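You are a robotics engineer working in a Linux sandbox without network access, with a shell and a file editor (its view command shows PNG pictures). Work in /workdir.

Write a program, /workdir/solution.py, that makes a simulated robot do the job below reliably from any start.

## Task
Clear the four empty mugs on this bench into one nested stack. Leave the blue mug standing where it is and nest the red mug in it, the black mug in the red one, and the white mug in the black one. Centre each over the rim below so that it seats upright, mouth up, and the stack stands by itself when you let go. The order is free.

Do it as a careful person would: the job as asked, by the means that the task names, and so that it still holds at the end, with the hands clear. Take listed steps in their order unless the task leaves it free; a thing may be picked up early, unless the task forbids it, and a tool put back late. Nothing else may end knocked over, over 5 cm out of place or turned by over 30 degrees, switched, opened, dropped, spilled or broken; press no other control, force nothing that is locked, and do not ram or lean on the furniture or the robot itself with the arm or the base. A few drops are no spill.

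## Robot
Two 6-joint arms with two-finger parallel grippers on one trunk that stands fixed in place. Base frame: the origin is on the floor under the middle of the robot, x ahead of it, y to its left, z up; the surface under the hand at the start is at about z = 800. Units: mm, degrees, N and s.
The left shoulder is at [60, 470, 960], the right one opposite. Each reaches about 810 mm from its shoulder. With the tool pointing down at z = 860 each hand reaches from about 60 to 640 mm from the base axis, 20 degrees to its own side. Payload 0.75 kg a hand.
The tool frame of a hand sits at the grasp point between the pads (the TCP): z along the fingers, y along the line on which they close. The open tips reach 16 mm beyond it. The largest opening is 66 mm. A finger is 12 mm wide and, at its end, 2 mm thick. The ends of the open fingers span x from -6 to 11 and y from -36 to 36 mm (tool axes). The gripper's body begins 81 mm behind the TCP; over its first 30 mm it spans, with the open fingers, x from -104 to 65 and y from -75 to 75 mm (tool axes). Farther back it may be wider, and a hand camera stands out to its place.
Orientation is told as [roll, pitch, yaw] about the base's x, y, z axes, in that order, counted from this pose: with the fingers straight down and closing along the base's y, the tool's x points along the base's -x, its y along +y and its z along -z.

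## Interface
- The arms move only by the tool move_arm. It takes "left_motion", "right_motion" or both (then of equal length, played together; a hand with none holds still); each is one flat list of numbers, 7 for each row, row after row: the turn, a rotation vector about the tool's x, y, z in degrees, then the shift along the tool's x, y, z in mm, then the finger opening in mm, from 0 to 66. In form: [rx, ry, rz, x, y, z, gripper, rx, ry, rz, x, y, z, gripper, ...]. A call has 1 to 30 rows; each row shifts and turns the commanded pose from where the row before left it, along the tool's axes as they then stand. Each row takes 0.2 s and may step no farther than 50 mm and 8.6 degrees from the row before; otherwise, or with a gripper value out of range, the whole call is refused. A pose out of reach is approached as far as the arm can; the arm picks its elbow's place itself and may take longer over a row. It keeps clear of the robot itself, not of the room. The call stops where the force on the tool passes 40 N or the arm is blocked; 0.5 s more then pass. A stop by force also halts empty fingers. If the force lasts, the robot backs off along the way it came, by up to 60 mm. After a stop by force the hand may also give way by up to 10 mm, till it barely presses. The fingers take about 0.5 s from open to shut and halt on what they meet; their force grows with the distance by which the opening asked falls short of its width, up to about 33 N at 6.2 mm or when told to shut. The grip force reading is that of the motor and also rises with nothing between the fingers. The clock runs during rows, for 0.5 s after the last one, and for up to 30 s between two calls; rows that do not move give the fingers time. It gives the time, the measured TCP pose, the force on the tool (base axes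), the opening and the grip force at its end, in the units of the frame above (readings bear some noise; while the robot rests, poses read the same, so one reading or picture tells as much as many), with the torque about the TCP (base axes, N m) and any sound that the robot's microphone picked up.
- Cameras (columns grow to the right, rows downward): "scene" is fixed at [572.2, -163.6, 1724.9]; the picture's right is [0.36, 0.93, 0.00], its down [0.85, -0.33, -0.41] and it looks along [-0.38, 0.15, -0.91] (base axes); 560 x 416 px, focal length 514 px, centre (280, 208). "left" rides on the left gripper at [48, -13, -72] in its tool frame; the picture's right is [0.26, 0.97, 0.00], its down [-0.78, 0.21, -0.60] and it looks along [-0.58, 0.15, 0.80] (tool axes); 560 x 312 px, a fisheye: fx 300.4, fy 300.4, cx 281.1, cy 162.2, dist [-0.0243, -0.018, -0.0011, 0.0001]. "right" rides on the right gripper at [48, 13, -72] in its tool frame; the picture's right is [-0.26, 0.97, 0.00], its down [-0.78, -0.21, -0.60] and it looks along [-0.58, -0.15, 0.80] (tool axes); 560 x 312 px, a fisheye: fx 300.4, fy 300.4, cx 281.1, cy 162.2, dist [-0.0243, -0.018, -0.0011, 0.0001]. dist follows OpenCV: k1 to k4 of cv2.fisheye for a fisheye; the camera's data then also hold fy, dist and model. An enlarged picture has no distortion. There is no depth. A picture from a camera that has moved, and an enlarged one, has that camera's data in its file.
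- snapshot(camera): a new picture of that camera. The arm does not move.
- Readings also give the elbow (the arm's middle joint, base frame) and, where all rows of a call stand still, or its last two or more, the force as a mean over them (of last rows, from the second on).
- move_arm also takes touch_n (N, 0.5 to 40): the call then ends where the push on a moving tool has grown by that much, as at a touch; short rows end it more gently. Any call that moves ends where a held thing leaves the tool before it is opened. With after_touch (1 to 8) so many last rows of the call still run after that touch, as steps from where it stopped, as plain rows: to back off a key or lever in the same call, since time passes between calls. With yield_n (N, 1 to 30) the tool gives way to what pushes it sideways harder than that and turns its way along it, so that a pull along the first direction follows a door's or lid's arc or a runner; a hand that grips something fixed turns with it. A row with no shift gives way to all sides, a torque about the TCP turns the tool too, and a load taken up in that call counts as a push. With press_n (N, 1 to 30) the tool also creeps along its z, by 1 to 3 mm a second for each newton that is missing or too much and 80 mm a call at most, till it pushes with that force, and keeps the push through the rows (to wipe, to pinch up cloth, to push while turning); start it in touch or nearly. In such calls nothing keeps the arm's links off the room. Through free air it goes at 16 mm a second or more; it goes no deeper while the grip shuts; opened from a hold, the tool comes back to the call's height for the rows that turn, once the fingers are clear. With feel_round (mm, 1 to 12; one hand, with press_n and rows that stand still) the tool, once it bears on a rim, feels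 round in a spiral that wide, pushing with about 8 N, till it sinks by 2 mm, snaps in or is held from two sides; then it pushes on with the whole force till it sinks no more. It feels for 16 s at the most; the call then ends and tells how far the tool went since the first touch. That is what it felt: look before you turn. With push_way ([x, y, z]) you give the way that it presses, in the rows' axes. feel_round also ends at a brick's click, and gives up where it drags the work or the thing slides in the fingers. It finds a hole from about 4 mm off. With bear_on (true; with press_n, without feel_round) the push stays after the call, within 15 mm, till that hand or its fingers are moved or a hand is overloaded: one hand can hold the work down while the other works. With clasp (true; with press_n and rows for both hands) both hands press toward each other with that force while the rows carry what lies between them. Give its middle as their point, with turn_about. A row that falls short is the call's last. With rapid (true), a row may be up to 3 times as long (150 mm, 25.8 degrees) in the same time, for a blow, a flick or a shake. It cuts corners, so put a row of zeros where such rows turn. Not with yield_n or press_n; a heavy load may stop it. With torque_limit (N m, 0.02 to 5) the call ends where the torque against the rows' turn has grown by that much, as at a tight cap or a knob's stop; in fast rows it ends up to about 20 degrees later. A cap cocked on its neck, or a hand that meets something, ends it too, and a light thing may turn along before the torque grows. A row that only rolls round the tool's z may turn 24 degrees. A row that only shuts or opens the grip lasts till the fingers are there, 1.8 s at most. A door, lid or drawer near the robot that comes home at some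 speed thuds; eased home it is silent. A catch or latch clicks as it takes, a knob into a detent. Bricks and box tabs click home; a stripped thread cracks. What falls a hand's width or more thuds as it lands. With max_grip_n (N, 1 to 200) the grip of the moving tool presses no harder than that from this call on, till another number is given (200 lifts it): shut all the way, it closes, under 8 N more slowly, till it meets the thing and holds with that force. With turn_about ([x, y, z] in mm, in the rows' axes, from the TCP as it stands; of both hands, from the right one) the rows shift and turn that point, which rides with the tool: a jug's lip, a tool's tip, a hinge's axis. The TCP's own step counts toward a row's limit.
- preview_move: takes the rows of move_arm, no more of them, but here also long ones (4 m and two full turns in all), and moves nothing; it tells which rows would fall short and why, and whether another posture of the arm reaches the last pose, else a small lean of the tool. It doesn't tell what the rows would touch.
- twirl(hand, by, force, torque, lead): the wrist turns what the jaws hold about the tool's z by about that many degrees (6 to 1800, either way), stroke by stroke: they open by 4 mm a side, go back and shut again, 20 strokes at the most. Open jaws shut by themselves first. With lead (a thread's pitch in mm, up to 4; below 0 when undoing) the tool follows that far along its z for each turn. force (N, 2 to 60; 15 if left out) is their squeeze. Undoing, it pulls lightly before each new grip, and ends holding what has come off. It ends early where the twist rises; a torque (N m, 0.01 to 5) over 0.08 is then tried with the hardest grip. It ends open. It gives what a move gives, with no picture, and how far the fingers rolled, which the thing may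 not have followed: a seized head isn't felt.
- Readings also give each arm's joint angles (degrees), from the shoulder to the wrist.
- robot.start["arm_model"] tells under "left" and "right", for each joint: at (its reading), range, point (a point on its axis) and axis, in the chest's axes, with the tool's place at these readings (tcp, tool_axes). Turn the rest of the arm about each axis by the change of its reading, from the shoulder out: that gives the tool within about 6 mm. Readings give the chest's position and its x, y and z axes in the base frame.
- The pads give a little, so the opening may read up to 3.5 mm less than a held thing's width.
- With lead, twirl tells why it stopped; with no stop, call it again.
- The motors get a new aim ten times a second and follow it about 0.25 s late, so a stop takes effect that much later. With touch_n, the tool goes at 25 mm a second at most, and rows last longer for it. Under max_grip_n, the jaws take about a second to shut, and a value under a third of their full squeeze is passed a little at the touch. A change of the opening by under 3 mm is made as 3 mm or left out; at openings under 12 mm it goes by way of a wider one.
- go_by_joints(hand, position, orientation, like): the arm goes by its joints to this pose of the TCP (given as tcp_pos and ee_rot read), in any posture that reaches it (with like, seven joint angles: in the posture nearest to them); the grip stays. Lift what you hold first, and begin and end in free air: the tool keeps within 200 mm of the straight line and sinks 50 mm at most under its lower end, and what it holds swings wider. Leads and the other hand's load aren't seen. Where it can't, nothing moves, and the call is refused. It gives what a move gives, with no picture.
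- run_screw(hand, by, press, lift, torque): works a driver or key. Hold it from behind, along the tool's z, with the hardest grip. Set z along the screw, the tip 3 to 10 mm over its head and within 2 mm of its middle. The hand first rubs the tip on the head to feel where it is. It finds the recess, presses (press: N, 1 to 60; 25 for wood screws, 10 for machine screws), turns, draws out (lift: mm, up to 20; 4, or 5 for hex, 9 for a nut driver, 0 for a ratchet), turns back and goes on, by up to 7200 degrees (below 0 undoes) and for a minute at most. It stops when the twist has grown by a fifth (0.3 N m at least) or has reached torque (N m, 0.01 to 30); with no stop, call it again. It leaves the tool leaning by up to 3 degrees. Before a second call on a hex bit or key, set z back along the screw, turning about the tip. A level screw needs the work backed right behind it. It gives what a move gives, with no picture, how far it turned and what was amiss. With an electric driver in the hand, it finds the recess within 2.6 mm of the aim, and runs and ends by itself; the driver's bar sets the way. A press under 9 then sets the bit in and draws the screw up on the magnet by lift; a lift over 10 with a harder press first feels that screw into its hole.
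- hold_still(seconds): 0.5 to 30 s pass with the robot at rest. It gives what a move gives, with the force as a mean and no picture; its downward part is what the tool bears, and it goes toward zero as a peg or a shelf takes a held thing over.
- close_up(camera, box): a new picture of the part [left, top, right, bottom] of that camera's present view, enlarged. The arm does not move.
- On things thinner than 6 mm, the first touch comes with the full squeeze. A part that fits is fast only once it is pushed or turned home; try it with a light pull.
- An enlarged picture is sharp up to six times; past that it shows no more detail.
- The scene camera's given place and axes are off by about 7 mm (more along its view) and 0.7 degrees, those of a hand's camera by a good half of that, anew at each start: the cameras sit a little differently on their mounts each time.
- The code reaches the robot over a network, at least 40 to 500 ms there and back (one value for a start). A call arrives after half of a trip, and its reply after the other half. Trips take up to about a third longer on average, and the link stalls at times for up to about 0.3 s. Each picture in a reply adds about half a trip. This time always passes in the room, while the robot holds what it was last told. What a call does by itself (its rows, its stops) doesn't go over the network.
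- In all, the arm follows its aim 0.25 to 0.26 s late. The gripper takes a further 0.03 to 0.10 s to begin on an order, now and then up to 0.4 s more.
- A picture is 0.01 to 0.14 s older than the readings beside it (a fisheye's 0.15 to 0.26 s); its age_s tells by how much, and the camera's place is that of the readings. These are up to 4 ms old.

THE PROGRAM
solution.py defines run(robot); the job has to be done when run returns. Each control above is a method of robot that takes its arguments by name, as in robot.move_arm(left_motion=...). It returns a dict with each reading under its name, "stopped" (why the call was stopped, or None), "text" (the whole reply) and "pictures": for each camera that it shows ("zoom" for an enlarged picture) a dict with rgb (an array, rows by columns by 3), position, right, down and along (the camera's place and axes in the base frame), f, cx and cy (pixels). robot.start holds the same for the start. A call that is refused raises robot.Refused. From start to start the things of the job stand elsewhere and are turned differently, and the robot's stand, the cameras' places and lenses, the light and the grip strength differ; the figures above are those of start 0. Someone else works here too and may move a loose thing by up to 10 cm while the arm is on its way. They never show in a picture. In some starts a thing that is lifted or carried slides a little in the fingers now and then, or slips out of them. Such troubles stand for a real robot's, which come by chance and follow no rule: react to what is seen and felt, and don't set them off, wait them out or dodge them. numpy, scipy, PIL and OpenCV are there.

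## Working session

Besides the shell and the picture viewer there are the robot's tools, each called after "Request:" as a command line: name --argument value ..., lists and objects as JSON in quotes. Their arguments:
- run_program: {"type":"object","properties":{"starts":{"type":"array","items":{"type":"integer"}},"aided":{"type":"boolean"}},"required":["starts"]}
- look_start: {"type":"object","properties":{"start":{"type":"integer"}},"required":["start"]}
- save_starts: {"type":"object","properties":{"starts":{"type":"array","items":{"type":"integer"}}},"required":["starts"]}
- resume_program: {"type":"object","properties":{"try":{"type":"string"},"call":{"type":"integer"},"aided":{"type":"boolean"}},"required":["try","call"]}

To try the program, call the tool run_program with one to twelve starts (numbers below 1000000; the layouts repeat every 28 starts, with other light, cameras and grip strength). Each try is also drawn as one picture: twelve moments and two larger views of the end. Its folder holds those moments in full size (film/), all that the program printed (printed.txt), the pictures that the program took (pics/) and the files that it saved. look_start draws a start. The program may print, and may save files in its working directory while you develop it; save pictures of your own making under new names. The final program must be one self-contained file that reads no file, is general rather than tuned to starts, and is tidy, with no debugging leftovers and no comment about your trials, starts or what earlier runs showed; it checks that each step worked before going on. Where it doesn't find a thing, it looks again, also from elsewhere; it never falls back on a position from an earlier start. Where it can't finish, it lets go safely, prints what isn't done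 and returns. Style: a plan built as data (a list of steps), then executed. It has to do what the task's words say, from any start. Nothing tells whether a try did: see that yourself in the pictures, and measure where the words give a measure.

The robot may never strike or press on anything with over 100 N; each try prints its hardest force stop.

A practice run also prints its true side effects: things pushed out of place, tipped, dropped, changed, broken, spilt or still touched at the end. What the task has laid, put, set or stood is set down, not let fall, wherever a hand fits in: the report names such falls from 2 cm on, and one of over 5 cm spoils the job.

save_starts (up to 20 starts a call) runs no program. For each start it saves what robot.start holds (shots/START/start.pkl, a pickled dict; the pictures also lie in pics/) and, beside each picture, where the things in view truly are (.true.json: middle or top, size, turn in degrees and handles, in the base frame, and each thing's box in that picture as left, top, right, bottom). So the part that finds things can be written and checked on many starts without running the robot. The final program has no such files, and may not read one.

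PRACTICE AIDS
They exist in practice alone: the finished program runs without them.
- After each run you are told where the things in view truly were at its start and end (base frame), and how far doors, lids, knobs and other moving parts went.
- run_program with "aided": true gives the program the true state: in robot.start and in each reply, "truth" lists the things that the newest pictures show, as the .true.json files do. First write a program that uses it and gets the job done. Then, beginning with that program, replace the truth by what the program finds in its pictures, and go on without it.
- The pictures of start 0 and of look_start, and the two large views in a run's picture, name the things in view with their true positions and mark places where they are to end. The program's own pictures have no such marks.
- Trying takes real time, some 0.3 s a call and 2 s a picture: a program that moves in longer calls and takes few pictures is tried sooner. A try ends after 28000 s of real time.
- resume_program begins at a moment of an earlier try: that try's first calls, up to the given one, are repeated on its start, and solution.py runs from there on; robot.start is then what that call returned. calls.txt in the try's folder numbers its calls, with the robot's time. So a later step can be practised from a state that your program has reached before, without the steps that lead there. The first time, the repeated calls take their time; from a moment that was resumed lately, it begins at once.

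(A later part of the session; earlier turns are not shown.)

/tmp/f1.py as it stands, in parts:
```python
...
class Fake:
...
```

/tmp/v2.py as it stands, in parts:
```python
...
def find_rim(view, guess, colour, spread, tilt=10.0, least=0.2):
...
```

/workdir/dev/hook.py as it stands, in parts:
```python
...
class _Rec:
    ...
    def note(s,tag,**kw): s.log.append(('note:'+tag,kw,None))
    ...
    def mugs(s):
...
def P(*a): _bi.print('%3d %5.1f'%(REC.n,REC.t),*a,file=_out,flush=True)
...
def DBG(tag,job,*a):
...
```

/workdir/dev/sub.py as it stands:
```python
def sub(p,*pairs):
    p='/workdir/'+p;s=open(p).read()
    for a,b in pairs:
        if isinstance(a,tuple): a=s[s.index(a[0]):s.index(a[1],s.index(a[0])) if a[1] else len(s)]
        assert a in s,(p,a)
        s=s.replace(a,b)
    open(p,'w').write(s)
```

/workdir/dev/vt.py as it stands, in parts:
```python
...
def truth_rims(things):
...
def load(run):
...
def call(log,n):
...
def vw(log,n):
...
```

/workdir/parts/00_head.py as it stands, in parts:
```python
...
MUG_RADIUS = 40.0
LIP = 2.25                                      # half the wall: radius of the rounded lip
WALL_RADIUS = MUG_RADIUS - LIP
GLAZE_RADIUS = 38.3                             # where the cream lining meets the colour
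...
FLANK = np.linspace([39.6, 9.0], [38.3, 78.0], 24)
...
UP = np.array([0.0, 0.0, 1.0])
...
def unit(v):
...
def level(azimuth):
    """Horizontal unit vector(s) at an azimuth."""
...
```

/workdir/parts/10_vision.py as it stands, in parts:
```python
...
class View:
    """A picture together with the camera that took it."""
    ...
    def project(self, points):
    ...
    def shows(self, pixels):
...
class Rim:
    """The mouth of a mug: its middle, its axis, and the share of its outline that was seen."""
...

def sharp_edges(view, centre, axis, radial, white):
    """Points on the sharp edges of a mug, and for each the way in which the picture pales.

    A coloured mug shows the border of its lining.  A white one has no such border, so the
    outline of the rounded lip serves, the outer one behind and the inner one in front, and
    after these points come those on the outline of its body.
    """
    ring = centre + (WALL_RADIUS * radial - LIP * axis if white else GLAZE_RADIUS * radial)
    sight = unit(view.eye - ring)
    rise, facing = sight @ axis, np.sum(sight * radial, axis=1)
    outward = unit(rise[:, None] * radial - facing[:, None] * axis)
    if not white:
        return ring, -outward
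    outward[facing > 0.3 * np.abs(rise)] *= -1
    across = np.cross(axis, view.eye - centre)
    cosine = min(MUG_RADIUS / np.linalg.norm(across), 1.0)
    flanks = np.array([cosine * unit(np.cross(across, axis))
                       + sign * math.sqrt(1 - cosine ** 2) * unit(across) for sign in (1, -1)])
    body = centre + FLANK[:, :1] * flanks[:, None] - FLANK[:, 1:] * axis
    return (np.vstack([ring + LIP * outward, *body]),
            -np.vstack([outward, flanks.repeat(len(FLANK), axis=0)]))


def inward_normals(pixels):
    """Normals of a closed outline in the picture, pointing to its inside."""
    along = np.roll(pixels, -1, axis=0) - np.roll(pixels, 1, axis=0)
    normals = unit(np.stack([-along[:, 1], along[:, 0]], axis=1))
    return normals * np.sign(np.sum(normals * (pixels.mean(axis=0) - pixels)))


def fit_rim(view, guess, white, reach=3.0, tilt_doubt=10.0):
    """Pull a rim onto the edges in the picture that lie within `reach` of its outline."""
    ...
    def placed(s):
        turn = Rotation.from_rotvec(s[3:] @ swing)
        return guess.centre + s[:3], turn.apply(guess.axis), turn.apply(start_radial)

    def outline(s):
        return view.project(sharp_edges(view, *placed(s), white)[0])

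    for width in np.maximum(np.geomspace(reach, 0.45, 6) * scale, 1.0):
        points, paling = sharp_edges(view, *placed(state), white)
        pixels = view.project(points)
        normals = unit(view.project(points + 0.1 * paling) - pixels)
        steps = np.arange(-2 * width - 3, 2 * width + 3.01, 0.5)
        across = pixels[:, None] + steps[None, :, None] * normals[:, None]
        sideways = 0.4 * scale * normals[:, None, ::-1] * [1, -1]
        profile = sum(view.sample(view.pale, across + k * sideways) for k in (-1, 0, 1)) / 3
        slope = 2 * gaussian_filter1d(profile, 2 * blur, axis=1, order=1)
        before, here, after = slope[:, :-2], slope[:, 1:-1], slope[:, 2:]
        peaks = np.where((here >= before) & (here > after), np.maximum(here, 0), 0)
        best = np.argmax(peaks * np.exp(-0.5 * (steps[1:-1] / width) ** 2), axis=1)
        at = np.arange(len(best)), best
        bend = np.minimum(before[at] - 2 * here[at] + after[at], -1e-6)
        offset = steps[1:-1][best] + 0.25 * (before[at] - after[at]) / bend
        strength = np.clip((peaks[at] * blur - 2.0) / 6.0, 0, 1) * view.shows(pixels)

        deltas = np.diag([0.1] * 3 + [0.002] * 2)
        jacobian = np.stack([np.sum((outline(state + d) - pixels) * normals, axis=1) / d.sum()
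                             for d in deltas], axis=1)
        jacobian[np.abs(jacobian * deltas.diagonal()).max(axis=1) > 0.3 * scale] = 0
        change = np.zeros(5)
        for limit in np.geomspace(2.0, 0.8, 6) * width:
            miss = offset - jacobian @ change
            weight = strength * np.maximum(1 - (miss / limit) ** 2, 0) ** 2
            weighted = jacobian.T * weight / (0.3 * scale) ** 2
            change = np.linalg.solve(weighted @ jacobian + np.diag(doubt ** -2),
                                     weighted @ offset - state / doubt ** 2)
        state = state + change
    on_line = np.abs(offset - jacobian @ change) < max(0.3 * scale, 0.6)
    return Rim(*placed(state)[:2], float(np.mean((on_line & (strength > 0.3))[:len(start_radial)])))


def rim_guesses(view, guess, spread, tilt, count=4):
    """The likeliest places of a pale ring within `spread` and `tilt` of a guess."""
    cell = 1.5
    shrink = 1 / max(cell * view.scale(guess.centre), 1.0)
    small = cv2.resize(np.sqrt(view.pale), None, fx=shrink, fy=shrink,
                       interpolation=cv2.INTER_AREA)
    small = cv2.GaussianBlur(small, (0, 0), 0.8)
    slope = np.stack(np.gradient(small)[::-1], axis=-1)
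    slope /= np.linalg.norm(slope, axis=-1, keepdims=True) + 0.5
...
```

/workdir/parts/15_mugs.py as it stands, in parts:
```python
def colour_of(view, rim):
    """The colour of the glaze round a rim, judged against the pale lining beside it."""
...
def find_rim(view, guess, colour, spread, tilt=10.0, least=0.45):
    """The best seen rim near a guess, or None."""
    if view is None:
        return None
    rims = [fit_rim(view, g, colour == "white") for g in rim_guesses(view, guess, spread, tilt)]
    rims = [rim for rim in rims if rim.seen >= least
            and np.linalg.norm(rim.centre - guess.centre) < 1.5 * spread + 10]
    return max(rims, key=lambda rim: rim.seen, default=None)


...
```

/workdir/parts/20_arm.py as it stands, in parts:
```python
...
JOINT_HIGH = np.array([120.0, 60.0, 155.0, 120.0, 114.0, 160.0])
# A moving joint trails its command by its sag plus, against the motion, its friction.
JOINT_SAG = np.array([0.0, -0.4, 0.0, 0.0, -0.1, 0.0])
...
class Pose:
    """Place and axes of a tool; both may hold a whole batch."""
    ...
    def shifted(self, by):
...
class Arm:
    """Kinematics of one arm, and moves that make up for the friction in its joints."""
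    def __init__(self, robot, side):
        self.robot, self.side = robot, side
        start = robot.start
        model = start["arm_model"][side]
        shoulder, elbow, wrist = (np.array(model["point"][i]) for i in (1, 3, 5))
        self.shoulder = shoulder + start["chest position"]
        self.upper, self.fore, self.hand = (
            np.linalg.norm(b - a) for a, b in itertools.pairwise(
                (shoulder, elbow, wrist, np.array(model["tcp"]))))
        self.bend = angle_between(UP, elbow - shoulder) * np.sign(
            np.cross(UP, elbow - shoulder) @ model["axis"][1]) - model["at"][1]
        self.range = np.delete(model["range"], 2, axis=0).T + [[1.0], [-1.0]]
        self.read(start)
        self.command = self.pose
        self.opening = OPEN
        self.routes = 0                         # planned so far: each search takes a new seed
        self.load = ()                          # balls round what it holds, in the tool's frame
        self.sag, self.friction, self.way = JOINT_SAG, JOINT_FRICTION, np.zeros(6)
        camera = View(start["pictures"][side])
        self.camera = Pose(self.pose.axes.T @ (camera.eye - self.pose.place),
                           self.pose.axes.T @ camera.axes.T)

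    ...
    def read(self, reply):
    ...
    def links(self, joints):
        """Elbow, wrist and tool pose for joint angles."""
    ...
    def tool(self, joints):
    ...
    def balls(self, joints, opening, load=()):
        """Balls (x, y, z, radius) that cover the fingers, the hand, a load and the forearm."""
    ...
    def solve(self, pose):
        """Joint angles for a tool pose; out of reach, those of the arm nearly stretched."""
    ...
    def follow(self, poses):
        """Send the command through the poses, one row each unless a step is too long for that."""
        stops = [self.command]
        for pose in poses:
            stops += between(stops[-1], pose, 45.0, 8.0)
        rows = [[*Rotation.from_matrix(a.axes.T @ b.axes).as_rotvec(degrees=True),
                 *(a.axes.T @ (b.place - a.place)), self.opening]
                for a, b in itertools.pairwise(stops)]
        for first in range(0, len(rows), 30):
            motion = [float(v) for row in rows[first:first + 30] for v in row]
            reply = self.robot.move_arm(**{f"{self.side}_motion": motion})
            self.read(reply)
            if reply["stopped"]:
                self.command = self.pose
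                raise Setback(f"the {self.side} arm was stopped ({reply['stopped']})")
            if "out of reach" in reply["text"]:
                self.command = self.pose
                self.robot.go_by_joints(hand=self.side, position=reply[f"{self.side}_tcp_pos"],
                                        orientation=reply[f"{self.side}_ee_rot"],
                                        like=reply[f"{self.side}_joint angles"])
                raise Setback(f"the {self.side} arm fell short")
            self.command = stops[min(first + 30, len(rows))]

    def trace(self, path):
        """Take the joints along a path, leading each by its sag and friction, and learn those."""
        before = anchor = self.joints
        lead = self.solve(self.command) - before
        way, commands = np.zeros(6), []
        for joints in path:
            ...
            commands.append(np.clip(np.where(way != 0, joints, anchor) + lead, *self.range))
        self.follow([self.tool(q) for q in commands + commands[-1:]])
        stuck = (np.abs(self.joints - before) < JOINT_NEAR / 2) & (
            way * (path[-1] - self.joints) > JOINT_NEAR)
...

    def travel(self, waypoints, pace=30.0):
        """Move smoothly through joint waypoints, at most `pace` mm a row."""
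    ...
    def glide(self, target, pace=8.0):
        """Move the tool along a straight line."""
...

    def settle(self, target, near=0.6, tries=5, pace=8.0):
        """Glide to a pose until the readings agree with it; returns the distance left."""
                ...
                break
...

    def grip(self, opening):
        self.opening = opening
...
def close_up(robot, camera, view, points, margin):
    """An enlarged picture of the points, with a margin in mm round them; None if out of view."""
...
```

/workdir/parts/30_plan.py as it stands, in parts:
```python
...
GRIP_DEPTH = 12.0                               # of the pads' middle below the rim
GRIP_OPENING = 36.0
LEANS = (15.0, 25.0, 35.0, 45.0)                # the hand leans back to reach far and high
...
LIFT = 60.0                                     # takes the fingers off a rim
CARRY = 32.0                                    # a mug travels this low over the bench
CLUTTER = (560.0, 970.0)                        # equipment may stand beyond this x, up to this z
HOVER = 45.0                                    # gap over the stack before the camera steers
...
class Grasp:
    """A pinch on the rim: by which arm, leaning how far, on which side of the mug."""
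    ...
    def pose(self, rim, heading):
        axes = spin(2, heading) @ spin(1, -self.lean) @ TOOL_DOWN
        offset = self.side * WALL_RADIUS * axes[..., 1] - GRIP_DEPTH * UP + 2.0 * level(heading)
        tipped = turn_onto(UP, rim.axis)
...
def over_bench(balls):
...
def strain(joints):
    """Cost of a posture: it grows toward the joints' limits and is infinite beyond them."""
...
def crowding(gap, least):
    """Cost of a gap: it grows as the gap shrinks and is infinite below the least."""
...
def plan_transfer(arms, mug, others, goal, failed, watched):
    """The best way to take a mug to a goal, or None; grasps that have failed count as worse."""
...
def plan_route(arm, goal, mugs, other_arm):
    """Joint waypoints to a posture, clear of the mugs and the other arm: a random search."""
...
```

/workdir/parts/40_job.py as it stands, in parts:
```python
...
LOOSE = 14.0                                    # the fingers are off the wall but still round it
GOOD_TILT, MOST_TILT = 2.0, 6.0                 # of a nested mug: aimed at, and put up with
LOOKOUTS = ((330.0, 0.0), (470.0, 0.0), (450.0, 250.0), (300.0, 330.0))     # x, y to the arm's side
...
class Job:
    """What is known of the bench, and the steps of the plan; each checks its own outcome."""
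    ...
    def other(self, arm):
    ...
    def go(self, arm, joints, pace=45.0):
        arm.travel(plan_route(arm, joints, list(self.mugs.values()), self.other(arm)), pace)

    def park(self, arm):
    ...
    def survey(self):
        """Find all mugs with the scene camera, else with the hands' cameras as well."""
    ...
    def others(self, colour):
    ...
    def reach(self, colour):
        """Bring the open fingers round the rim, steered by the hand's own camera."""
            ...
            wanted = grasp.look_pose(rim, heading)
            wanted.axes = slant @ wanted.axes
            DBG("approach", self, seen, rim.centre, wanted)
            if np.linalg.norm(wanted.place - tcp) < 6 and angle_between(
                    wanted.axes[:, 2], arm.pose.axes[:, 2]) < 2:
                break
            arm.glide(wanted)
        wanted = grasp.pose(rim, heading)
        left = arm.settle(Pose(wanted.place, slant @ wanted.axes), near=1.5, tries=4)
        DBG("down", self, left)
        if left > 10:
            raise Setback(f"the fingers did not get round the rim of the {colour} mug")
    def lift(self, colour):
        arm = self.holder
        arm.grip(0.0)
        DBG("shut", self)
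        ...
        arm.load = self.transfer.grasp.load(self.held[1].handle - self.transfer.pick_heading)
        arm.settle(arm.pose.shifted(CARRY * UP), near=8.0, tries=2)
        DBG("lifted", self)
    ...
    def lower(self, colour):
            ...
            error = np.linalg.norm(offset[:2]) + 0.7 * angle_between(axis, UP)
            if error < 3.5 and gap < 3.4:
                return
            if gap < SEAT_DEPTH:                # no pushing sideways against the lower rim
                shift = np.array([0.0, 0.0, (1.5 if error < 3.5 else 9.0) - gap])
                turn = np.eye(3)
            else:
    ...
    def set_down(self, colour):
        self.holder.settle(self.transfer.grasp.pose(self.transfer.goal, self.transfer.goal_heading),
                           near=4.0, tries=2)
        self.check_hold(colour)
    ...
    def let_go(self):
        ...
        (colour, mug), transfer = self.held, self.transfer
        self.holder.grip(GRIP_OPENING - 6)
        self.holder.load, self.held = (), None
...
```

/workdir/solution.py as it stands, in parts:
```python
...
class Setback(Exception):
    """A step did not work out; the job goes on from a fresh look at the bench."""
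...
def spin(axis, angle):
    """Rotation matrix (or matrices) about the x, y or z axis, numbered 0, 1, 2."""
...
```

```bash
cd /workdir; cat > /tmp/e.py <<'E'
exec(open('/workdir/dev/sub.py').read())
sub('parts/10_vision.py',(('def sharp_edges','def inward_normals'),'''def sharp_edges(view, centre, axis, radial, white):
    """Points on a mug's edges, the way in which the picture pales at each, and which are sharp.

    A coloured mug shows the border of its lining.  A white one has no such border, so the
    outlines of the rounded lip serve, the outer one behind and the inner one in front, and
    after these points come those on the outline of its body.
    """
    ring = centre + (WALL_RADIUS * radial - LIP * axis if white else GLAZE_RADIUS * radial)
    sight = unit(view.eye - ring)
    rise, facing = sight @ axis, np.sum(sight * radial, axis=1)
    outward = unit(rise[:, None] * radial - facing[:, None] * axis)
    if not white:
        return ring, -outward, np.full(len(ring), True)
    across = np.cross(axis, view.eye - centre)
    cosine = min(MUG_RADIUS / np.linalg.norm(across), 1.0)
    flanks = np.array([cosine * unit(np.cross(across, axis))
                       + sign * math.sqrt(1 - cosine ** 2) * unit(across) for sign in (1, -1)])
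    body = centre + FLANK[:, :1] * flanks[:, None] - FLANK[:, 1:] * axis
    return (np.vstack([ring + LIP * outward, ring - LIP * outward, *body]),
            np.vstack([-outward, outward, -flanks.repeat(len(FLANK), axis=0)]),
            np.hstack([facing < 0.4 * rise, facing > -0.3 * rise, np.full(2 * len(FLANK), True)]))


'''),
("points, paling = sharp","points, paling, sharp = sharp"),
("/ 6.0, 0, 1) * view.shows(pixels)","/ 6.0, 0, 4) * (sharp & view.shows(pixels))"),
(("    on_line = np.abs","def rim_guesses"),'''    on_line = (np.abs(offset - jacobian @ change) < max(0.3 * scale, 0.6)) & (strength > 0.3)
    rings = on_line[:len(start_radial) * (1 + white)].reshape(-1, len(start_radial))
    return Rim(*placed(state)[:2], float(rings.any(axis=0).mean()))


'''))
sub('parts/15_mugs.py',('''    rims = [fit_rim(view, g, colour == "white") for g in rim_guesses(view, guess, spread, tilt)]
''','''    starts = [guess, *rim_guesses(view, guess, spread, tilt)]
    rims = [fit_rim(view, start, colour == "white") for start in starts]
'''))
E
python3 /tmp/e.py; python3 dev/bench.py
cat > /tmp/f8.py <<'E'
exec(open('/tmp/f1.py').read().split('D=[]')[0])
D=[]
for run in sorted(glob.glob('/workdir/runs/01[34]_*')):
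    log=pickle.load(open(run+'/log.pkl','rb'));st=log[0][2]
    for p in st['pictures'].values(): p['rgb']=cv2.imdecode(p.pop('jpg'),1)
    arms={s:Arm(Fake(st),s) for s in ('left','right')}
    for name,k,r in log[1:]:
        if name=='move_arm':
            s='left' if 'left_motion' in k else 'right';a=arms[s];a.read(r);q=a.joints
            Jw=(a.links(q+.01*np.eye(6)[:3])[1]-a.links(q)[1])/1000/np.radians(.01);F=np.array(r[s+'_ft_force'])
            D.append((*q,*(Jw@F),np.linalg.norm(F),a.width))
D=np.array(D)
for lo in range(30,150,10):
    m=(D[:,2]>=lo)&(D[:,2]<lo+10)
    if m.any(): print(lo,m.sum(),'F',np.percentile(D[m,9],[50,90,100]).round(),'ts',np.percentile(D[m,7],[3,97]).round(1),'te',np.percentile(D[m,8],[3,97]).round(1),'ts-te',np.percentile(D[m,7]-D[m,8],[3,97]).round(1))
E
python3 /tmp/f8.py
```

```text
red 59 lost 0 foot [0.88 1.72 2.2 ] tilt [0.11 0.2  0.33] seen [0.68 0.76]
black 53 lost 0 foot [0.79 1.63 3.85] tilt [0.1  0.29 0.64] seen [0.71 0.78]
white 103 lost 0 foot [0.63 1.05 2.26] tilt [0.09 0.17 0.3 ] seen [0.59 0.78]
012s4/1:1.9 014s21/2:2.2 014s27/2:4.5
30 11 F [33. 38. 39.] ts [-1.7  4.7] te [-0.9  2.2] ts-te [-2.9  4.8]
40 60 F [23. 36. 38.] ts [-7.3  6.6] te [-5.3  3.7] ts-te [-3.9  6.2]
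50 123 F [20. 31. 36.] ts [-9.   6.7] te [-4.8  3.8] ts-te [-5.1  6. ]
60 172 F [20. 26. 32.] ts [-7.3  6.6] te [-3.8  3.9] ts-te [-5.5  5.8]
70 146 F [19. 24. 31.] ts [-4.4  5.8] te [-3.1  3.8] ts-te [-4.8  5.8]
80 156 F [18. 22. 24.] ts [-2.6  5. ] te [-1.9  3.9] ts-te [-4.5  5.9]
90 178 F [13. 18. 20.] ts [-2.4  4.6] te [-2.3  3.6] ts-te [-4.3  5.2]
100 152 F [13. 16. 35.] ts [-3.4  5.2] te [-2.5  3.7] ts-te [-4.5  4.9]
110 215 F [12. 14. 16.] ts [-2.   3.1] te [-2.4  2.5] ts-te [-2.7  4.3]
120 33 F [12. 15. 28.] ts [-5.8  4. ] te [-5.5  3.5] ts-te [-3.8  4.3]
130 6 F [10. 13. 14.] ts [-3.3  3.1] te [-3.6  2.7] ts-te [0.3 0.7]
```

```bash
cd /workdir; cat > /tmp/f9.py <<'E'
exec(open('/tmp/f1.py').read().split('D=[]')[0])
import re
rows=[]
for run in sorted(glob.glob('/workdir/runs/01[2-9]_*')):
    L=open(run+'/dbg.txt').read().split('\n');cur=None
    for l in L:
        p=l.split()
        if len(p)<3: continue
        if p[2]=='choose': cur=dict(side=p[3],lean=float(p[4]),s=int(p[5]),h=float(p[7]),run=run[14:]);
        if p[2]=='shut' and cur: cur['w0']=float(re.search(r' w([\d.]+)',l)[1])
        if p[2]=='seat' and cur and 'w0' in cur and 'done' not in cur:
            t=np.array(re.search(r'tilt \[(.*?)\]',l)[1].split(),float);h=level(cur['h'])[:2];cur['done']=1
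            rows.append((cur['lean'],t@h,t@[-h[1],h[0]]*cur['s'],cur['w0'],float(re.search(r' w([\d.]+)',l)[1])))
rows=np.array(rows);np.set_printoptions(precision=1)
for l in (15,25,35,45):
    m=rows[:,0]==l;print(l);print(rows[m,1:].T)
E
python3 /tmp/f9.py; grep -B1 -A3 "black mug is not where" runs/014_start21/dbg.txt | sed 's/  */ /g' | cut -c1-260; python3 dev/pics.py 460 014_start21:65 014_start21:116 014_start21:115
```

```text
15
[[-3.7 -2.9  2.  -7.4 -5.6  0.4 -3.6 -3.3 -3.6]
 [-5.   5.2  1.2 -5.4 -3.7 -2.6  2.5 -5.8 -2.4]
 [ 5.1  3.7  4.1  5.3  3.7  4.8  4.8  4.   3.7]
 [ 4.8  3.7  4.1  5.1  3.5  4.6  3.6  4.   3.7]]
25
[[-1.4 -6.7  1.6 -2.2 -7.3 -4.  -2.8 -6.8]
 [-1.2 -2.7 -0.9 -5.3 -1.1  4.5 -2.9 -0.5]
 [ 5.5  5.5  5.5  5.3  5.3  4.2  5.9  5.3]
 [ 5.2  5.   5.2  5.3  5.3  4.2  5.8  5.1]]
35
[[ -3.7 -17.3  -1.1  -5.2  -1.5  -4.  -10.2  -1.7 -11.4 -12.2  -0.4 -16. ]
 [ -0.    1.2   3.5  -2.9   6.7   0.4  -3.1  -5.8   0.8  -6.   -0.8  -4.7]
 [  7.2   5.5   7.    7.8   6.7   8.    8.3   6.3   6.7   8.4   6.2   7.4]
 [  7.2   5.1   6.8   7.    6.4   8.    5.8   5.7   5.1   5.3   6.2   6.8]]
45
[[ -3.1  -5.8  -1.6  -9.4 -10.7 -12.   -7.   -9.8  -6.6 -14.5  -5.    0.4]
 [ -2.   -2.1   1.6   1.2   0.1   4.   -0.8  -5.1  -3.7   8.5   0.1  -0.2]
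 [ 10.5  10.5   8.9  10.6   9.4   9.2  10.2   7.8   7.8  10.4   6.8   8.4]
 [  8.5   7.2   8.5   7.8   5.    7.6   8.    7.4   4.    5.    6.5   4.2]]
 62 90.6 choose left 45.0 1 -20.0 -60.0 goal [ 361.2 -58. 1076. ] cost8.4
 65 98.2 SETBACK the black mug is not where it should be tcp [497.1 68.8 936.6] w36.0 F[-11. 14. 2.]
 72 107.9 survey {'red': ([362.0, -58.0, 986.0], 258.0), 'black': ([529.0, 16.0, 895.0], 272.0), 'white': ([477.0, -227.0, 895.0], 166.0)} 
 72 107.9 choose left 45.0 -1 -80.0 -90.0 goal [ 361.2 -58. 1076. ] cost8.4
 75 115.5 approach seen0.91 skew [-2.5 -1.2] centre [521.2 9.9 896.9] move [-6.2 -5.6 3.5] 
```

View /tmp/m.png

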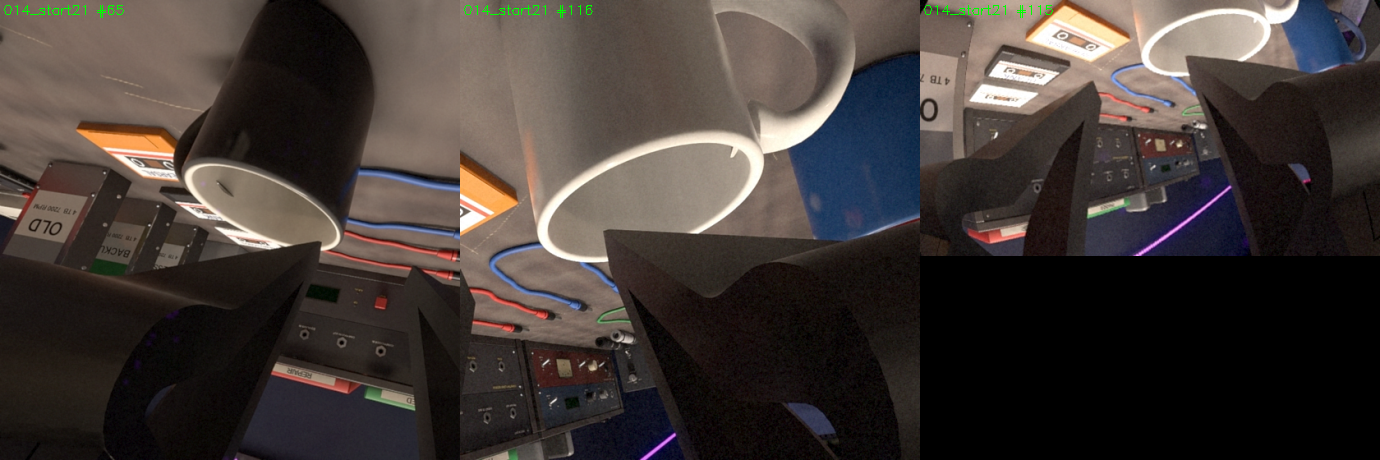

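```bash
cd /workdir; awk '$1>=110 && $1<=140' runs/014_start21/dbg.txt | sed 's/  */ /g' | cut -c1-200 | head -12; cat > /tmp/g1.py <<'E'
exec(open('/workdir/dev/vt.py').read())
log=load('/workdir/runs/014_start21')
for n in (114,117,118):
    name,k,r=call(log,n);m=np.array(k['right_motion']).reshape(-1,7)
    print(n,len(m),m[:,3:6].sum(0),m[:,:3].sum(0),r['right_tcp_pos'],r['right_ee_rot'],r['right_ft_force'],r['right_joint angles'])
print(call(log,118)[2]['text'][:400])
print([t for t in call(log,116)[2]['truth'] if t['name']=='mug'][-1])
v=vw(log,65);print(v.eye)
g=Rim(np.array([529.,16,895]),UP)
for r in rim_guesses(v,g,35,10): print(r,fit_rim(v,r,False))
E
python3 /tmp/g1.py
```

```text
110 174.6 survey {'black': ([363.0, -60.0, 1076.0], 272.0), 'white': ([477.0, -227.0, 895.0], 166.0)} 
110 174.6 choose right 45.0 -1 70.0 50.0 goal [ 363.9 -60.3 1166.5] cost7.6
113 181.2 approach seen0.77 skew [ 1.1 -3.1] centre [ 481.2 -241.1 895.5] move [ 5.1 -13.8 -0.3] 
116 183.6 approach seen0.75 skew [ 0.8 -3.2] centre [ 481.5 -240.6 896.1] move [1.4 0.3 0.7] 
118 189.2 SETBACK the right arm was stopped (stopped in row 5 (right hand): the force on the tool passed its limit at 40 N (the readings are from after the stop); the commanded pose is now the measure
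124 198.8 survey {'black': ([363.0, -60.0, 1076.0], 272.0), 'white': ([493.0, -212.0, 895.0], 164.0)} T:(496 -216 894 t0)
124 198.8 choose right 35.0 -1 50.0 40.0 goal [ 363.9 -60.3 1166.5] cost8.5
127 204.7 approach seen0.66 skew [ 2.1 -2.1] centre [ 492.2 -226.8 891.8] move [ -1.9 -15.8 0.7] 
130 207.0 approach seen0.67 skew [ 2.1 -2.2] centre [ 491.9 -226.1 892.7] move [ 1.9 2. -9.7] 
133 209.2 approach seen0.66 skew [ 2. -2.2] centre [ 491.9 -225.8 893. ] move [-0.4 0.2 -1.6] 
137 216.7 down 2.311301141631781 tcp [ 520.9 -247.9 879.1] w36.0 F[-3. -0. -7.]
138 218.6 shut tcp [ 521.7 -247.7 880.7] w7.4 F[-2. -0. -1.]
114 3 [ 9.46 -8.94 -9.32] [-1.73 -2.    1.45] [499.5, -297.8, 943.4] [3.4, -47.5, 67.8] [-15.7, 0.2, -0.3] [4.6, 15.8, 0.0, 105.2, 57.6, 54.1, -98.5]
117 11 [ 8.92 -1.55 78.59] [ 0.56 -0.08 -0.38] [525.7, -252.1, 911.2] [0.8, -50.4, 68.1] [-13.8, -5.6, 26.5] [10.2, 23.2, 0.0, 102.3, 66.3, 46.0, -103.7]
118 5 [27.6  12.87 17.28] [-2.56  3.37  0.44] [524.0, -248.5, 908.1] [2.3, -50.2, 66.7] [-4.1, 1.0, -1.5] [10.7, 23.5, 0.0, 102.2, 66.3, 45.9, -102.6]
time_s: 189.2
left_tcp_pos: [242.3, 515.7, 1117.8]
left_ee_rot: [-1.2, -20.3, 0.5]
left_ft_force: [1.1, -1.9, 1.9]
left_moment: [0.1, 0.1, 0.06]
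left_width: 66.0
left_gripper_force: 0.2
left_joint angles: [-23.6, -43.6, 0.0, 116.8, 8.9, 88.5, -22.1]
left_elbow: [-90.2, 403.9, 1218.0]
right_tcp_pos: [524.0, -248.5, 908.1]
right_ee_rot: [2.3, -50.2, 66.7]
right_ft_force: [-4.1, 1.0, -1.5]
right_mome
{'name': 'mug', 'centre': [462.0, -227.0, 847.0], 'size': [116.0, 78.0, 95.0], 'yaw': 167.0, 'tilt': 0, 'foot_top_z': [800.0, 895.0], 'handles': [[409.0, -214.0, 855.0]]}
[412.5  85.7 956. ]
Rim(centre=array([510.  ,   5.53, 906.99]), axis=array([ 0.  , -0.09,  1.  ]), seen=0.0) Rim(centre=array([511.29,   6.  , 904.98]), axis=array([-0.03, -0.06,  1.  ]), seen=0.4375)
Rim(centre=array([503.92,   5.54, 913.52]), axis=array([0., 0., 1.]), seen=0.0) Rim(centre=array([503.89,   8.67, 911.97]), axis=array([-0.  ,  0.05,  1.  ]), seen=0.3472222222222222)
Rim(centre=array([529.76, -15.38, 895.99]), axis=array([-0.17,  0.17,  0.97]), seen=0.0) Rim(centre=array([519.98,  -6.7 , 903.07]), axis=array([-0.03,  0.18,  0.98]), seen=0.2777777777777778)
Rim(centre=array([543.2 , -28.14, 899.92]), axis=array([ 0.17, -0.17,  0.97]), seen=0.0) Rim(centre=array([575.44, -71.54, 885.43]), axis=array([ 0.09, -0.19,  0.98]), seen=0.4305555555555556)
```

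```bash
cd /workdir; cat > dev/mkbench2.py <<'E'
exec(open('/workdir/dev/vt.py').read())
import re
out=[]
for run in sorted(sum([glob.glob('/workdir/runs/'+a) for a in sys.argv[1:]],[])):
    log=load(run);L=open(run+'/dbg.txt').read().split('\n');first=False
    for l in L:
        p=l.split()
        if len(p)<3: continue
        if p[2]=='choose': first=True;lean=float(p[4])
        if first and (p[2]=='approach' or 'not where' in l):
            first=False;n=int(p[0]);name,k,r=call(log,n)
            if name!='close_up': continue
            v=vw(log,n);T=[(np.linalg.norm(v.project(t[0])-[v.pale.shape[1]/2,v.pale.shape[0]/2])+np.linalg.norm(t[0]-v.eye),t[0]) for t in truth_rims(r['truth']) if t[2]<8]
            if not T: continue
            c=min(T,key=lambda t:t[0])[1];rng=np.random.default_rng(0)
            F=[(f,w) for w in (False,True) for g in rim_guesses(v,Rim(c,UP),25,10,3) for j in range(5) for f in [fit_rim(v,fit_rim(v,Rim(v.eye+(g.centre-v.eye)*(1+.04*(j-2)),g.axis),w,5),w)]]
            f,w=max(F,key=lambda f:f[0].seen-.03*f[1]);col=colour_of(v,f)
            out.append(dict(name=run[14:]+':%d'%n,view=r['pictures']['zoom'],rim=(f.centre,f.axis),white=w,lean=lean,seen=f.seen))
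print([(o['lean'],o['white'],round(o['seen'],2)) for o in out])
pickle.dump(out,open('/tmp/bench2.pkl','wb'))
E
python3 dev/mkbench2.py '013_*' '014_*'; cat > dev/bench2.py <<'E'
exec(open('/workdir/dev/vt.py').read())
from multiprocessing import Pool
B=[b for b in pickle.load(open('/tmp/bench2.pkl','rb')) if b['seen']>.55]
if len(sys.argv)>1: exec(open(sys.argv[1]).read())
def one(b):
    v=View(b['view']);rng=np.random.default_rng(1);o=[];t=time.process_time()
    for i in range(5):
        r=find_rim(v,Rim(b['rim'][0]+rng.normal(0,9,3),unit(b['rim'][1]+rng.normal(0,.05,3))),'white' if b['white'] else 'red',35,10)
        o.append(-1 if r is None else np.linalg.norm(r.centre-b['rim'][0]))
    return o+[(time.process_time()-t)/5]
with Pool(2) as P: R=np.array(P.map(one,B))
t=R[:,-1].mean();R=R[:,:-1]
print(R.size,'lost',(R<0).sum(),'off>3',(R>3).sum(),'off>7',(R>7).sum(),'%.2fs'%t,[(b['name'].replace('_start','s'),b['lean'],int(((r<0)|(r>3)).sum())) for b,r in zip(B,R) if ((r<0)|(r>3)).any()])
E
python3 dev/bench2.py
```

```text
[(15.0, False, 0.76), (25.0, False, 0.76), (15.0, False, 0.76), (25.0, False, 0.7), (35.0, False, 0.62), (15.0, False, 0.77), (45.0, False, 0.91), (25.0, False, 0.72), (35.0, True, 0.81), (35.0, False, 0.85), (45.0, False, 0.9), (45.0, False, 0.93), (45.0, False, 0.91), (15.0, False, 0.82), (15.0, False, 0.72), (15.0, False, 0.9), (35.0, False, 0.99), (25.0, False, 0.68), (45.0, False, 0.99), (35.0, False, 0.9), (35.0, False, 1.0), (45.0, False, 1.0), (45.0, False, 0.99), (35.0, False, 0.9), (25.0, False, 0.83), (15.0, False, 0.85), (15.0, False, 0.76), (25.0, False, 0.78), (15.0, False, 0.83), (45.0, False, 0.93), (35.0, False, 0.73), (45.0, False, 0.99), (45.0, False, 0.69), (35.0, False, 1.0), (45.0, True, 0.98), (15.0, False, 0.77), (15.0,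 False, 0.78), (25.0, False, 0.83), (35.0, False, 0.93), (45.0, False, 0.99), (25.0, False, 0.78), (35.0, False, 0.77), (45.0, False, 0.97), (25.0, False, 0.81), (35.0, False, 0.76), (35.0, False, 0.9), (45.0, False, 0.71), (45.0, False, 0.91), (45.0, False, 0.77), (35.0, False, 0.75), (15.0, False, 0.83), (45.0, False, 0.96), (25.0, False, 0.74), (45.0, True, 0.96), (15.0, False, 0.75), (25.0, False, 0.78), (15.0, False, 0.83), (45.0, False, 0.92)]
290 lost 2 off>3 0 off>7 0 0.29s [('013s10:108', 35.0, 1), ('014s21:65', 45.0, 1)]
```

```bash
cd /workdir; cat > /tmp/v3.py <<'E'
def find_rim(view, guess, colour, spread, tilt=10.0, least=0.45):
    white=colour=='white'
    rims = [fit_rim(view, start, white) for start in (guess, *rim_guesses(view, guess, spread, tilt))]
    if max(r.seen for r in rims)<0.6: rims += [fit_rim(view, rim, white, reach=8.0) for rim in rims]
    rims = [rim for rim in rims if rim.seen >= least
            and np.linalg.norm(rim.centre - guess.centre) < 1.5 * spread + 10]
    return max(rims, key=lambda rim: rim.seen, default=None)
E
sed -i 's/for i in range(5):/for i in range(8):/; s/)\/5\]/)\/8]/; s/rng.normal(0,9,3)/rng.normal(0,12,3)/; s/rng=np.random.default_rng(1)/rng=np.random.default_rng(len(b["name"])+int(b["seen"]*1000))/' dev/bench2.py; python3 dev/bench2.py;  python3 dev/bench2.py /tmp/v3.py
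cat > /tmp/g2.py <<'E'
exec(open('/tmp/t8.py').read().split('for s in map')[0])
# feasibility of a rim pinch on a lying mug
st=pickle.load(open('/workdir/shots/0/start.pkl','rb'));job=Job(Fake(st))
H=np.arange(-180,180,10.)
def feas(rim,leans):
    best=(np.inf,)
    for arm,lean,side in itertools.product(job.arms,leans,(1,-1)):
        g=Grasp(arm,lean,side);p=g.pose(rim,H);q=np.array([arm.solve(p),arm.solve(p.shifted(40*rim.axis))]);b=arm.balls(q,36)
        hand=b[...,4:,:]
        c=(strain(q)+crowding(over_bench(hand),8)).max(0)+abs(lean)/15
        best=min(best,(c.min(),lean))
    return best
for leans in ((45,-45),(45,55,-45,-55),(45,55,65,-45,-55,-65)):
  print(leans)
  for x,y in ((300,0),(400,0),(500,0),(300,280),(400,280),(500,280)):
    print(x,y,''.join('%4s'%('.' if not np.isfinite(f[0]) else '%d'%f[1]) for a in range(-180,180,20) for f in [feas(Rim(np.array([x,y,839.])+47*level(a),level(a)),leans)]))
E
python3 /tmp/g2.py
```

```text
464 lost 8 off>3 2 off>7 2 0.29s [('013s10:146', 15.0, 1), ('013s16:61', 15.0, 1), ('013s16:118', 25.0, 1), ('014s10:199', 45.0, 1), ('014s15:70', 35.0, 2), ('014s21:65', 45.0, 1), ('014s21:75', 45.0, 1), ('014s21:113', 45.0, 1), ('014s4:99', 15.0, 1)]
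464 lost 4 off>3 3 off>7 3 0.28s [('013s10:146', 15.0, 1), ('013s16:61', 15.0, 1), ('013s16:118', 25.0, 1), ('014s21:65', 45.0, 1), ('014s21:75', 45.0, 1), ('014s21:113', 45.0, 1), ('014s4:99', 15.0, 1)]
(45, -45)
300 0  -45 -45 -45 -45 -45 -45 -45  45  45   .  45  45 -45 -45 -45 -45 -45 -45
400 0  -45 -45 -45 -45 -45 -45 -45  45   .   .   .  45 -45 -45 -45 -45 -45 -45
500 0  -45 -45 -45 -45 -45 -45  45   .   .   .   .   .  45 -45 -45 -45 -45 -45
300 280  -45  45 -45  45  45  45  45  45  45  45  45  45  45 -45 -45 -45   . -45
400 280  -45 -45 -45  45  45  45  45   .   .  45  45  45  45 -45 -45 -45 -45 -45
500 280  -45 -45 -45  45  45  45   .   .   .   .   .  45  45 -45 -45 -45 -45 -45
(45, 55, -45, -55)
300 0  -45 -45 -45 -55 -45 -45 -45  45  45  55  45  45 -45 -45 -45 -55 -45 -45
400 0  -45 -45 -45 -55 -45 -45 -45  45  55   .  55  45 -45 -45 -45 -55 -45 -45
500 0  -45 -45 -45 -45 -45 -45  45  55   .   .   .  55  45 -45 -45 -45 -45 -45
300 280  -45  45 -45  45  45  45  55  55  55  45  45  45  45 -45 -45 -55 -55 -55
400 280  -45 -45 -45  45  45  55  55  55  55  55  55  45  45 -45 -45 -45 -55 -55
500 280  -45 -45 -45  45  45  55   .   .   .   .   .  55  45 -45 -45 -45 -45 -55
(45, 55, 65, -45, -55, -65)
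300 0  -45 -45 -45 -55 -45 -45 -45  45  45  65  45  45 -45 -45 -45 -55 -45 -45
400 0  -45 -45 -45 -55 -45 -45 -45  45  65   .  65  45 -45 -45 -45 -55 -45 -45
500 0  -45 -45 -45 -45 -45 -45  45  65   .   .   .  65  45 -45 -45 -45 -45 -45
300 280  -45  45 -45  45  45  45  55  55  55  45  45  45  45 -45 -45 -55 -65 -55
400 280  -45 -45 -45  45  45  55  65  65  65  65  55  45  45 -45 -45 -45 -55 -55
500 280  -45 -45 -45  45  45  65  65   .   .   .  65  55  45 -45 -45 -45 -45 -55
```

```bash
cd /workdir; cat > /tmp/e.py <<'E'
exec(open('/workdir/dev/sub.py').read())
sub('parts/15_mugs.py',("least=0.45","least=0.5"))
sub('parts/20_arm.py',
("# A moving joint trails","STRETCHED = 60.0                                # below this elbow angle, friction may read as 40 N\n# A moving joint trails"),
('''unless a step is too long for that."""''','''unless a step is too long for that.

        Returns False if a stretched arm was stopped by what may be its own friction.
        """'''),
('''                self.command = self.pose
                raise Setback(f"the {self.side} arm was stopped''','''                self.command = self.pose
                if "force" in reply["stopped"] and self.joints[2] < STRETCHED:
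                    return False
                raise Setback(f"the {self.side} arm was stopped'''),
("            self.command = stops[min(first + 30, len(rows))]\n","            self.command = stops[min(first + 30, len(rows))]\n        return True\n"),
("        self.follow([self.tool(q) for q in commands + commands[-1:]])\n","        if not self.follow([self.tool(q) for q in commands + commands[-1:]]):\n            return\n"),
(("    def settle(","    def grip("),'''    def settle(self, target, near, blocked=np.inf):
        """Glide to a pose until the readings agree with it; returns the distance left.

        If a glide ends farther off than `blocked`, the hand does not push on.
        """
        for _ in range(4):
            self.glide(target)
            turn = Rotation.from_matrix(self.pose.axes.T @ target.axes).magnitude()
            left = np.linalg.norm(target.place - self.pose.place)
            if left > blocked or (left < near and math.degrees(turn) < 0.7 * near):
                break
        return left

'''))
sub('parts/30_plan.py',("GRIP_OPENING = 36.0","GRIP_OPENING = 42.0"),
("CARRY = 32.0 ","POISE = 38.0                                    # leaves their tips just short of it\nCARRY = 32.0 "),
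("        offset = self.side * WALL_RADIUS * axes[..., 1] - GRIP_DEPTH * UP + 2.0 * level(heading)","        radius = WALL_RADIUS - (self.lean / 30) ** 2        # leaning fingers span a chord\n        offset = self.side * radius * axes[..., 1] - GRIP_DEPTH * UP + 2.0 * level(heading)"))
sub('parts/40_job.py',
("        arm.travel(plan_route(arm, joints, list(self.mugs.values()), self.other(arm)), pace)\n",'''        for _ in range(3):
            arm.travel(plan_route(arm, joints, list(self.mugs.values()), self.other(arm)), pace)
            if np.linalg.norm(arm.tool(joints).place - arm.pose.place) < 25:
                return
        raise Setback(f"the {arm.side} arm does not get to its place")
'''),
('''        left = arm.settle(Pose(wanted.place, slant @ wanted.axes), near=1.5, tries=4)
        DBG("down", self, left)
        if left > 10:''','''        wanted.axes = slant @ wanted.axes
        DBG("poised", self, arm.settle(wanted.shifted(POISE * rim.axis), near=2.0))
        left = arm.settle(wanted, near=2.0, blocked=12.0)
        DBG("down", self, left)
        if left > 6:'''),
("near=8.0, tries=2)","near=8.0)"),("near=4.0, tries=2)","near=4.0, blocked=15.0)"),("grip(GRIP_OPENING - 6)","grip(RELEASED)"),
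("GOOD_TILT, MOST","RELEASED = 30.0\nGOOD_TILT, MOST"),
('''        arm = self.holder
        for _ in range(25):''','''        arm, height = self.holder, HOVER
        for _ in range(25):'''),
("            if error < 3.5 and gap < 3.4:\n","            if error < 3.5 and gap < (5.0 if height < 2 else 3.4):\n"),
('''                shift = np.array([0.0, 0.0, (1.5 if error < 3.5 else 9.0) - gap])
                turn = np.eye(3)''','''                height = 1.5 if error < 3.5 else 9.0
                shift, turn = (height - gap) * UP, np.eye(3)'''))
E
python3 /tmp/e.py; cat > dev/drop.py <<'E'

def _drop(robot):
    job=Job(robot);job.survey();rng=np.random.default_rng(int(abs(job.mugs['red'].rim.centre[1])*7))
    def shot(tag):
        REC.note(tag);v=View(robot.snapshot(camera='scene')['pictures']['scene']);return v
    shot('before')
    for c in ('white','red','black'):
      try:
        m=job.mugs[c];job.transfer=plan_transfer(job.arms,m,job.others(c),Rim(m.rim.centre+110*UP,UP),[],False);a=job.holder
        job.reach(c);job.lift(c)
        p=a.pose;h=rng.uniform(40,120);a.glide(Pose(p.place+h*UP,p.axes@spin(1,rng.uniform(10,45)*(1 if rng.uniform()<.5 else -1))@spin(0,rng.uniform(-25,25))))
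        a.grip(60.);a.load=();job.held=None;a.glide(a.pose.shifted(50*UP));job.park(a);v=shot('after')
        t=[t for t in REC.truth if t['name']=='mug'];t=[t for t in t if min([np.linalg.norm(np.array(t['centre'])[:2]-o.rim.centre[:2]) for o in job.mugs.values()])>35]
        t=min(t,key=lambda t:np.linalg.norm(np.array(t['centre'])-m.rim.centre)+1000*any(np.linalg.norm(np.array(t['centre'])-d)<15 for d in DONE));DONE.append(np.array(t['centre']))
        z=close_up(robot,'scene',v,np.array(t['centre']),130.);REC.note('fallen',colour=c,truth=t);P('fallen',c,t['centre'],t['tilt'])
      except (Setback,AttributeError,ValueError) as e: P('fail',e);break
DONE=[]
_run=_drop
E
cat parts/*.py dev/hook.py dev/drop.py > solution.py; python3 -m py_compile solution.py
```

```text
(no output)
```

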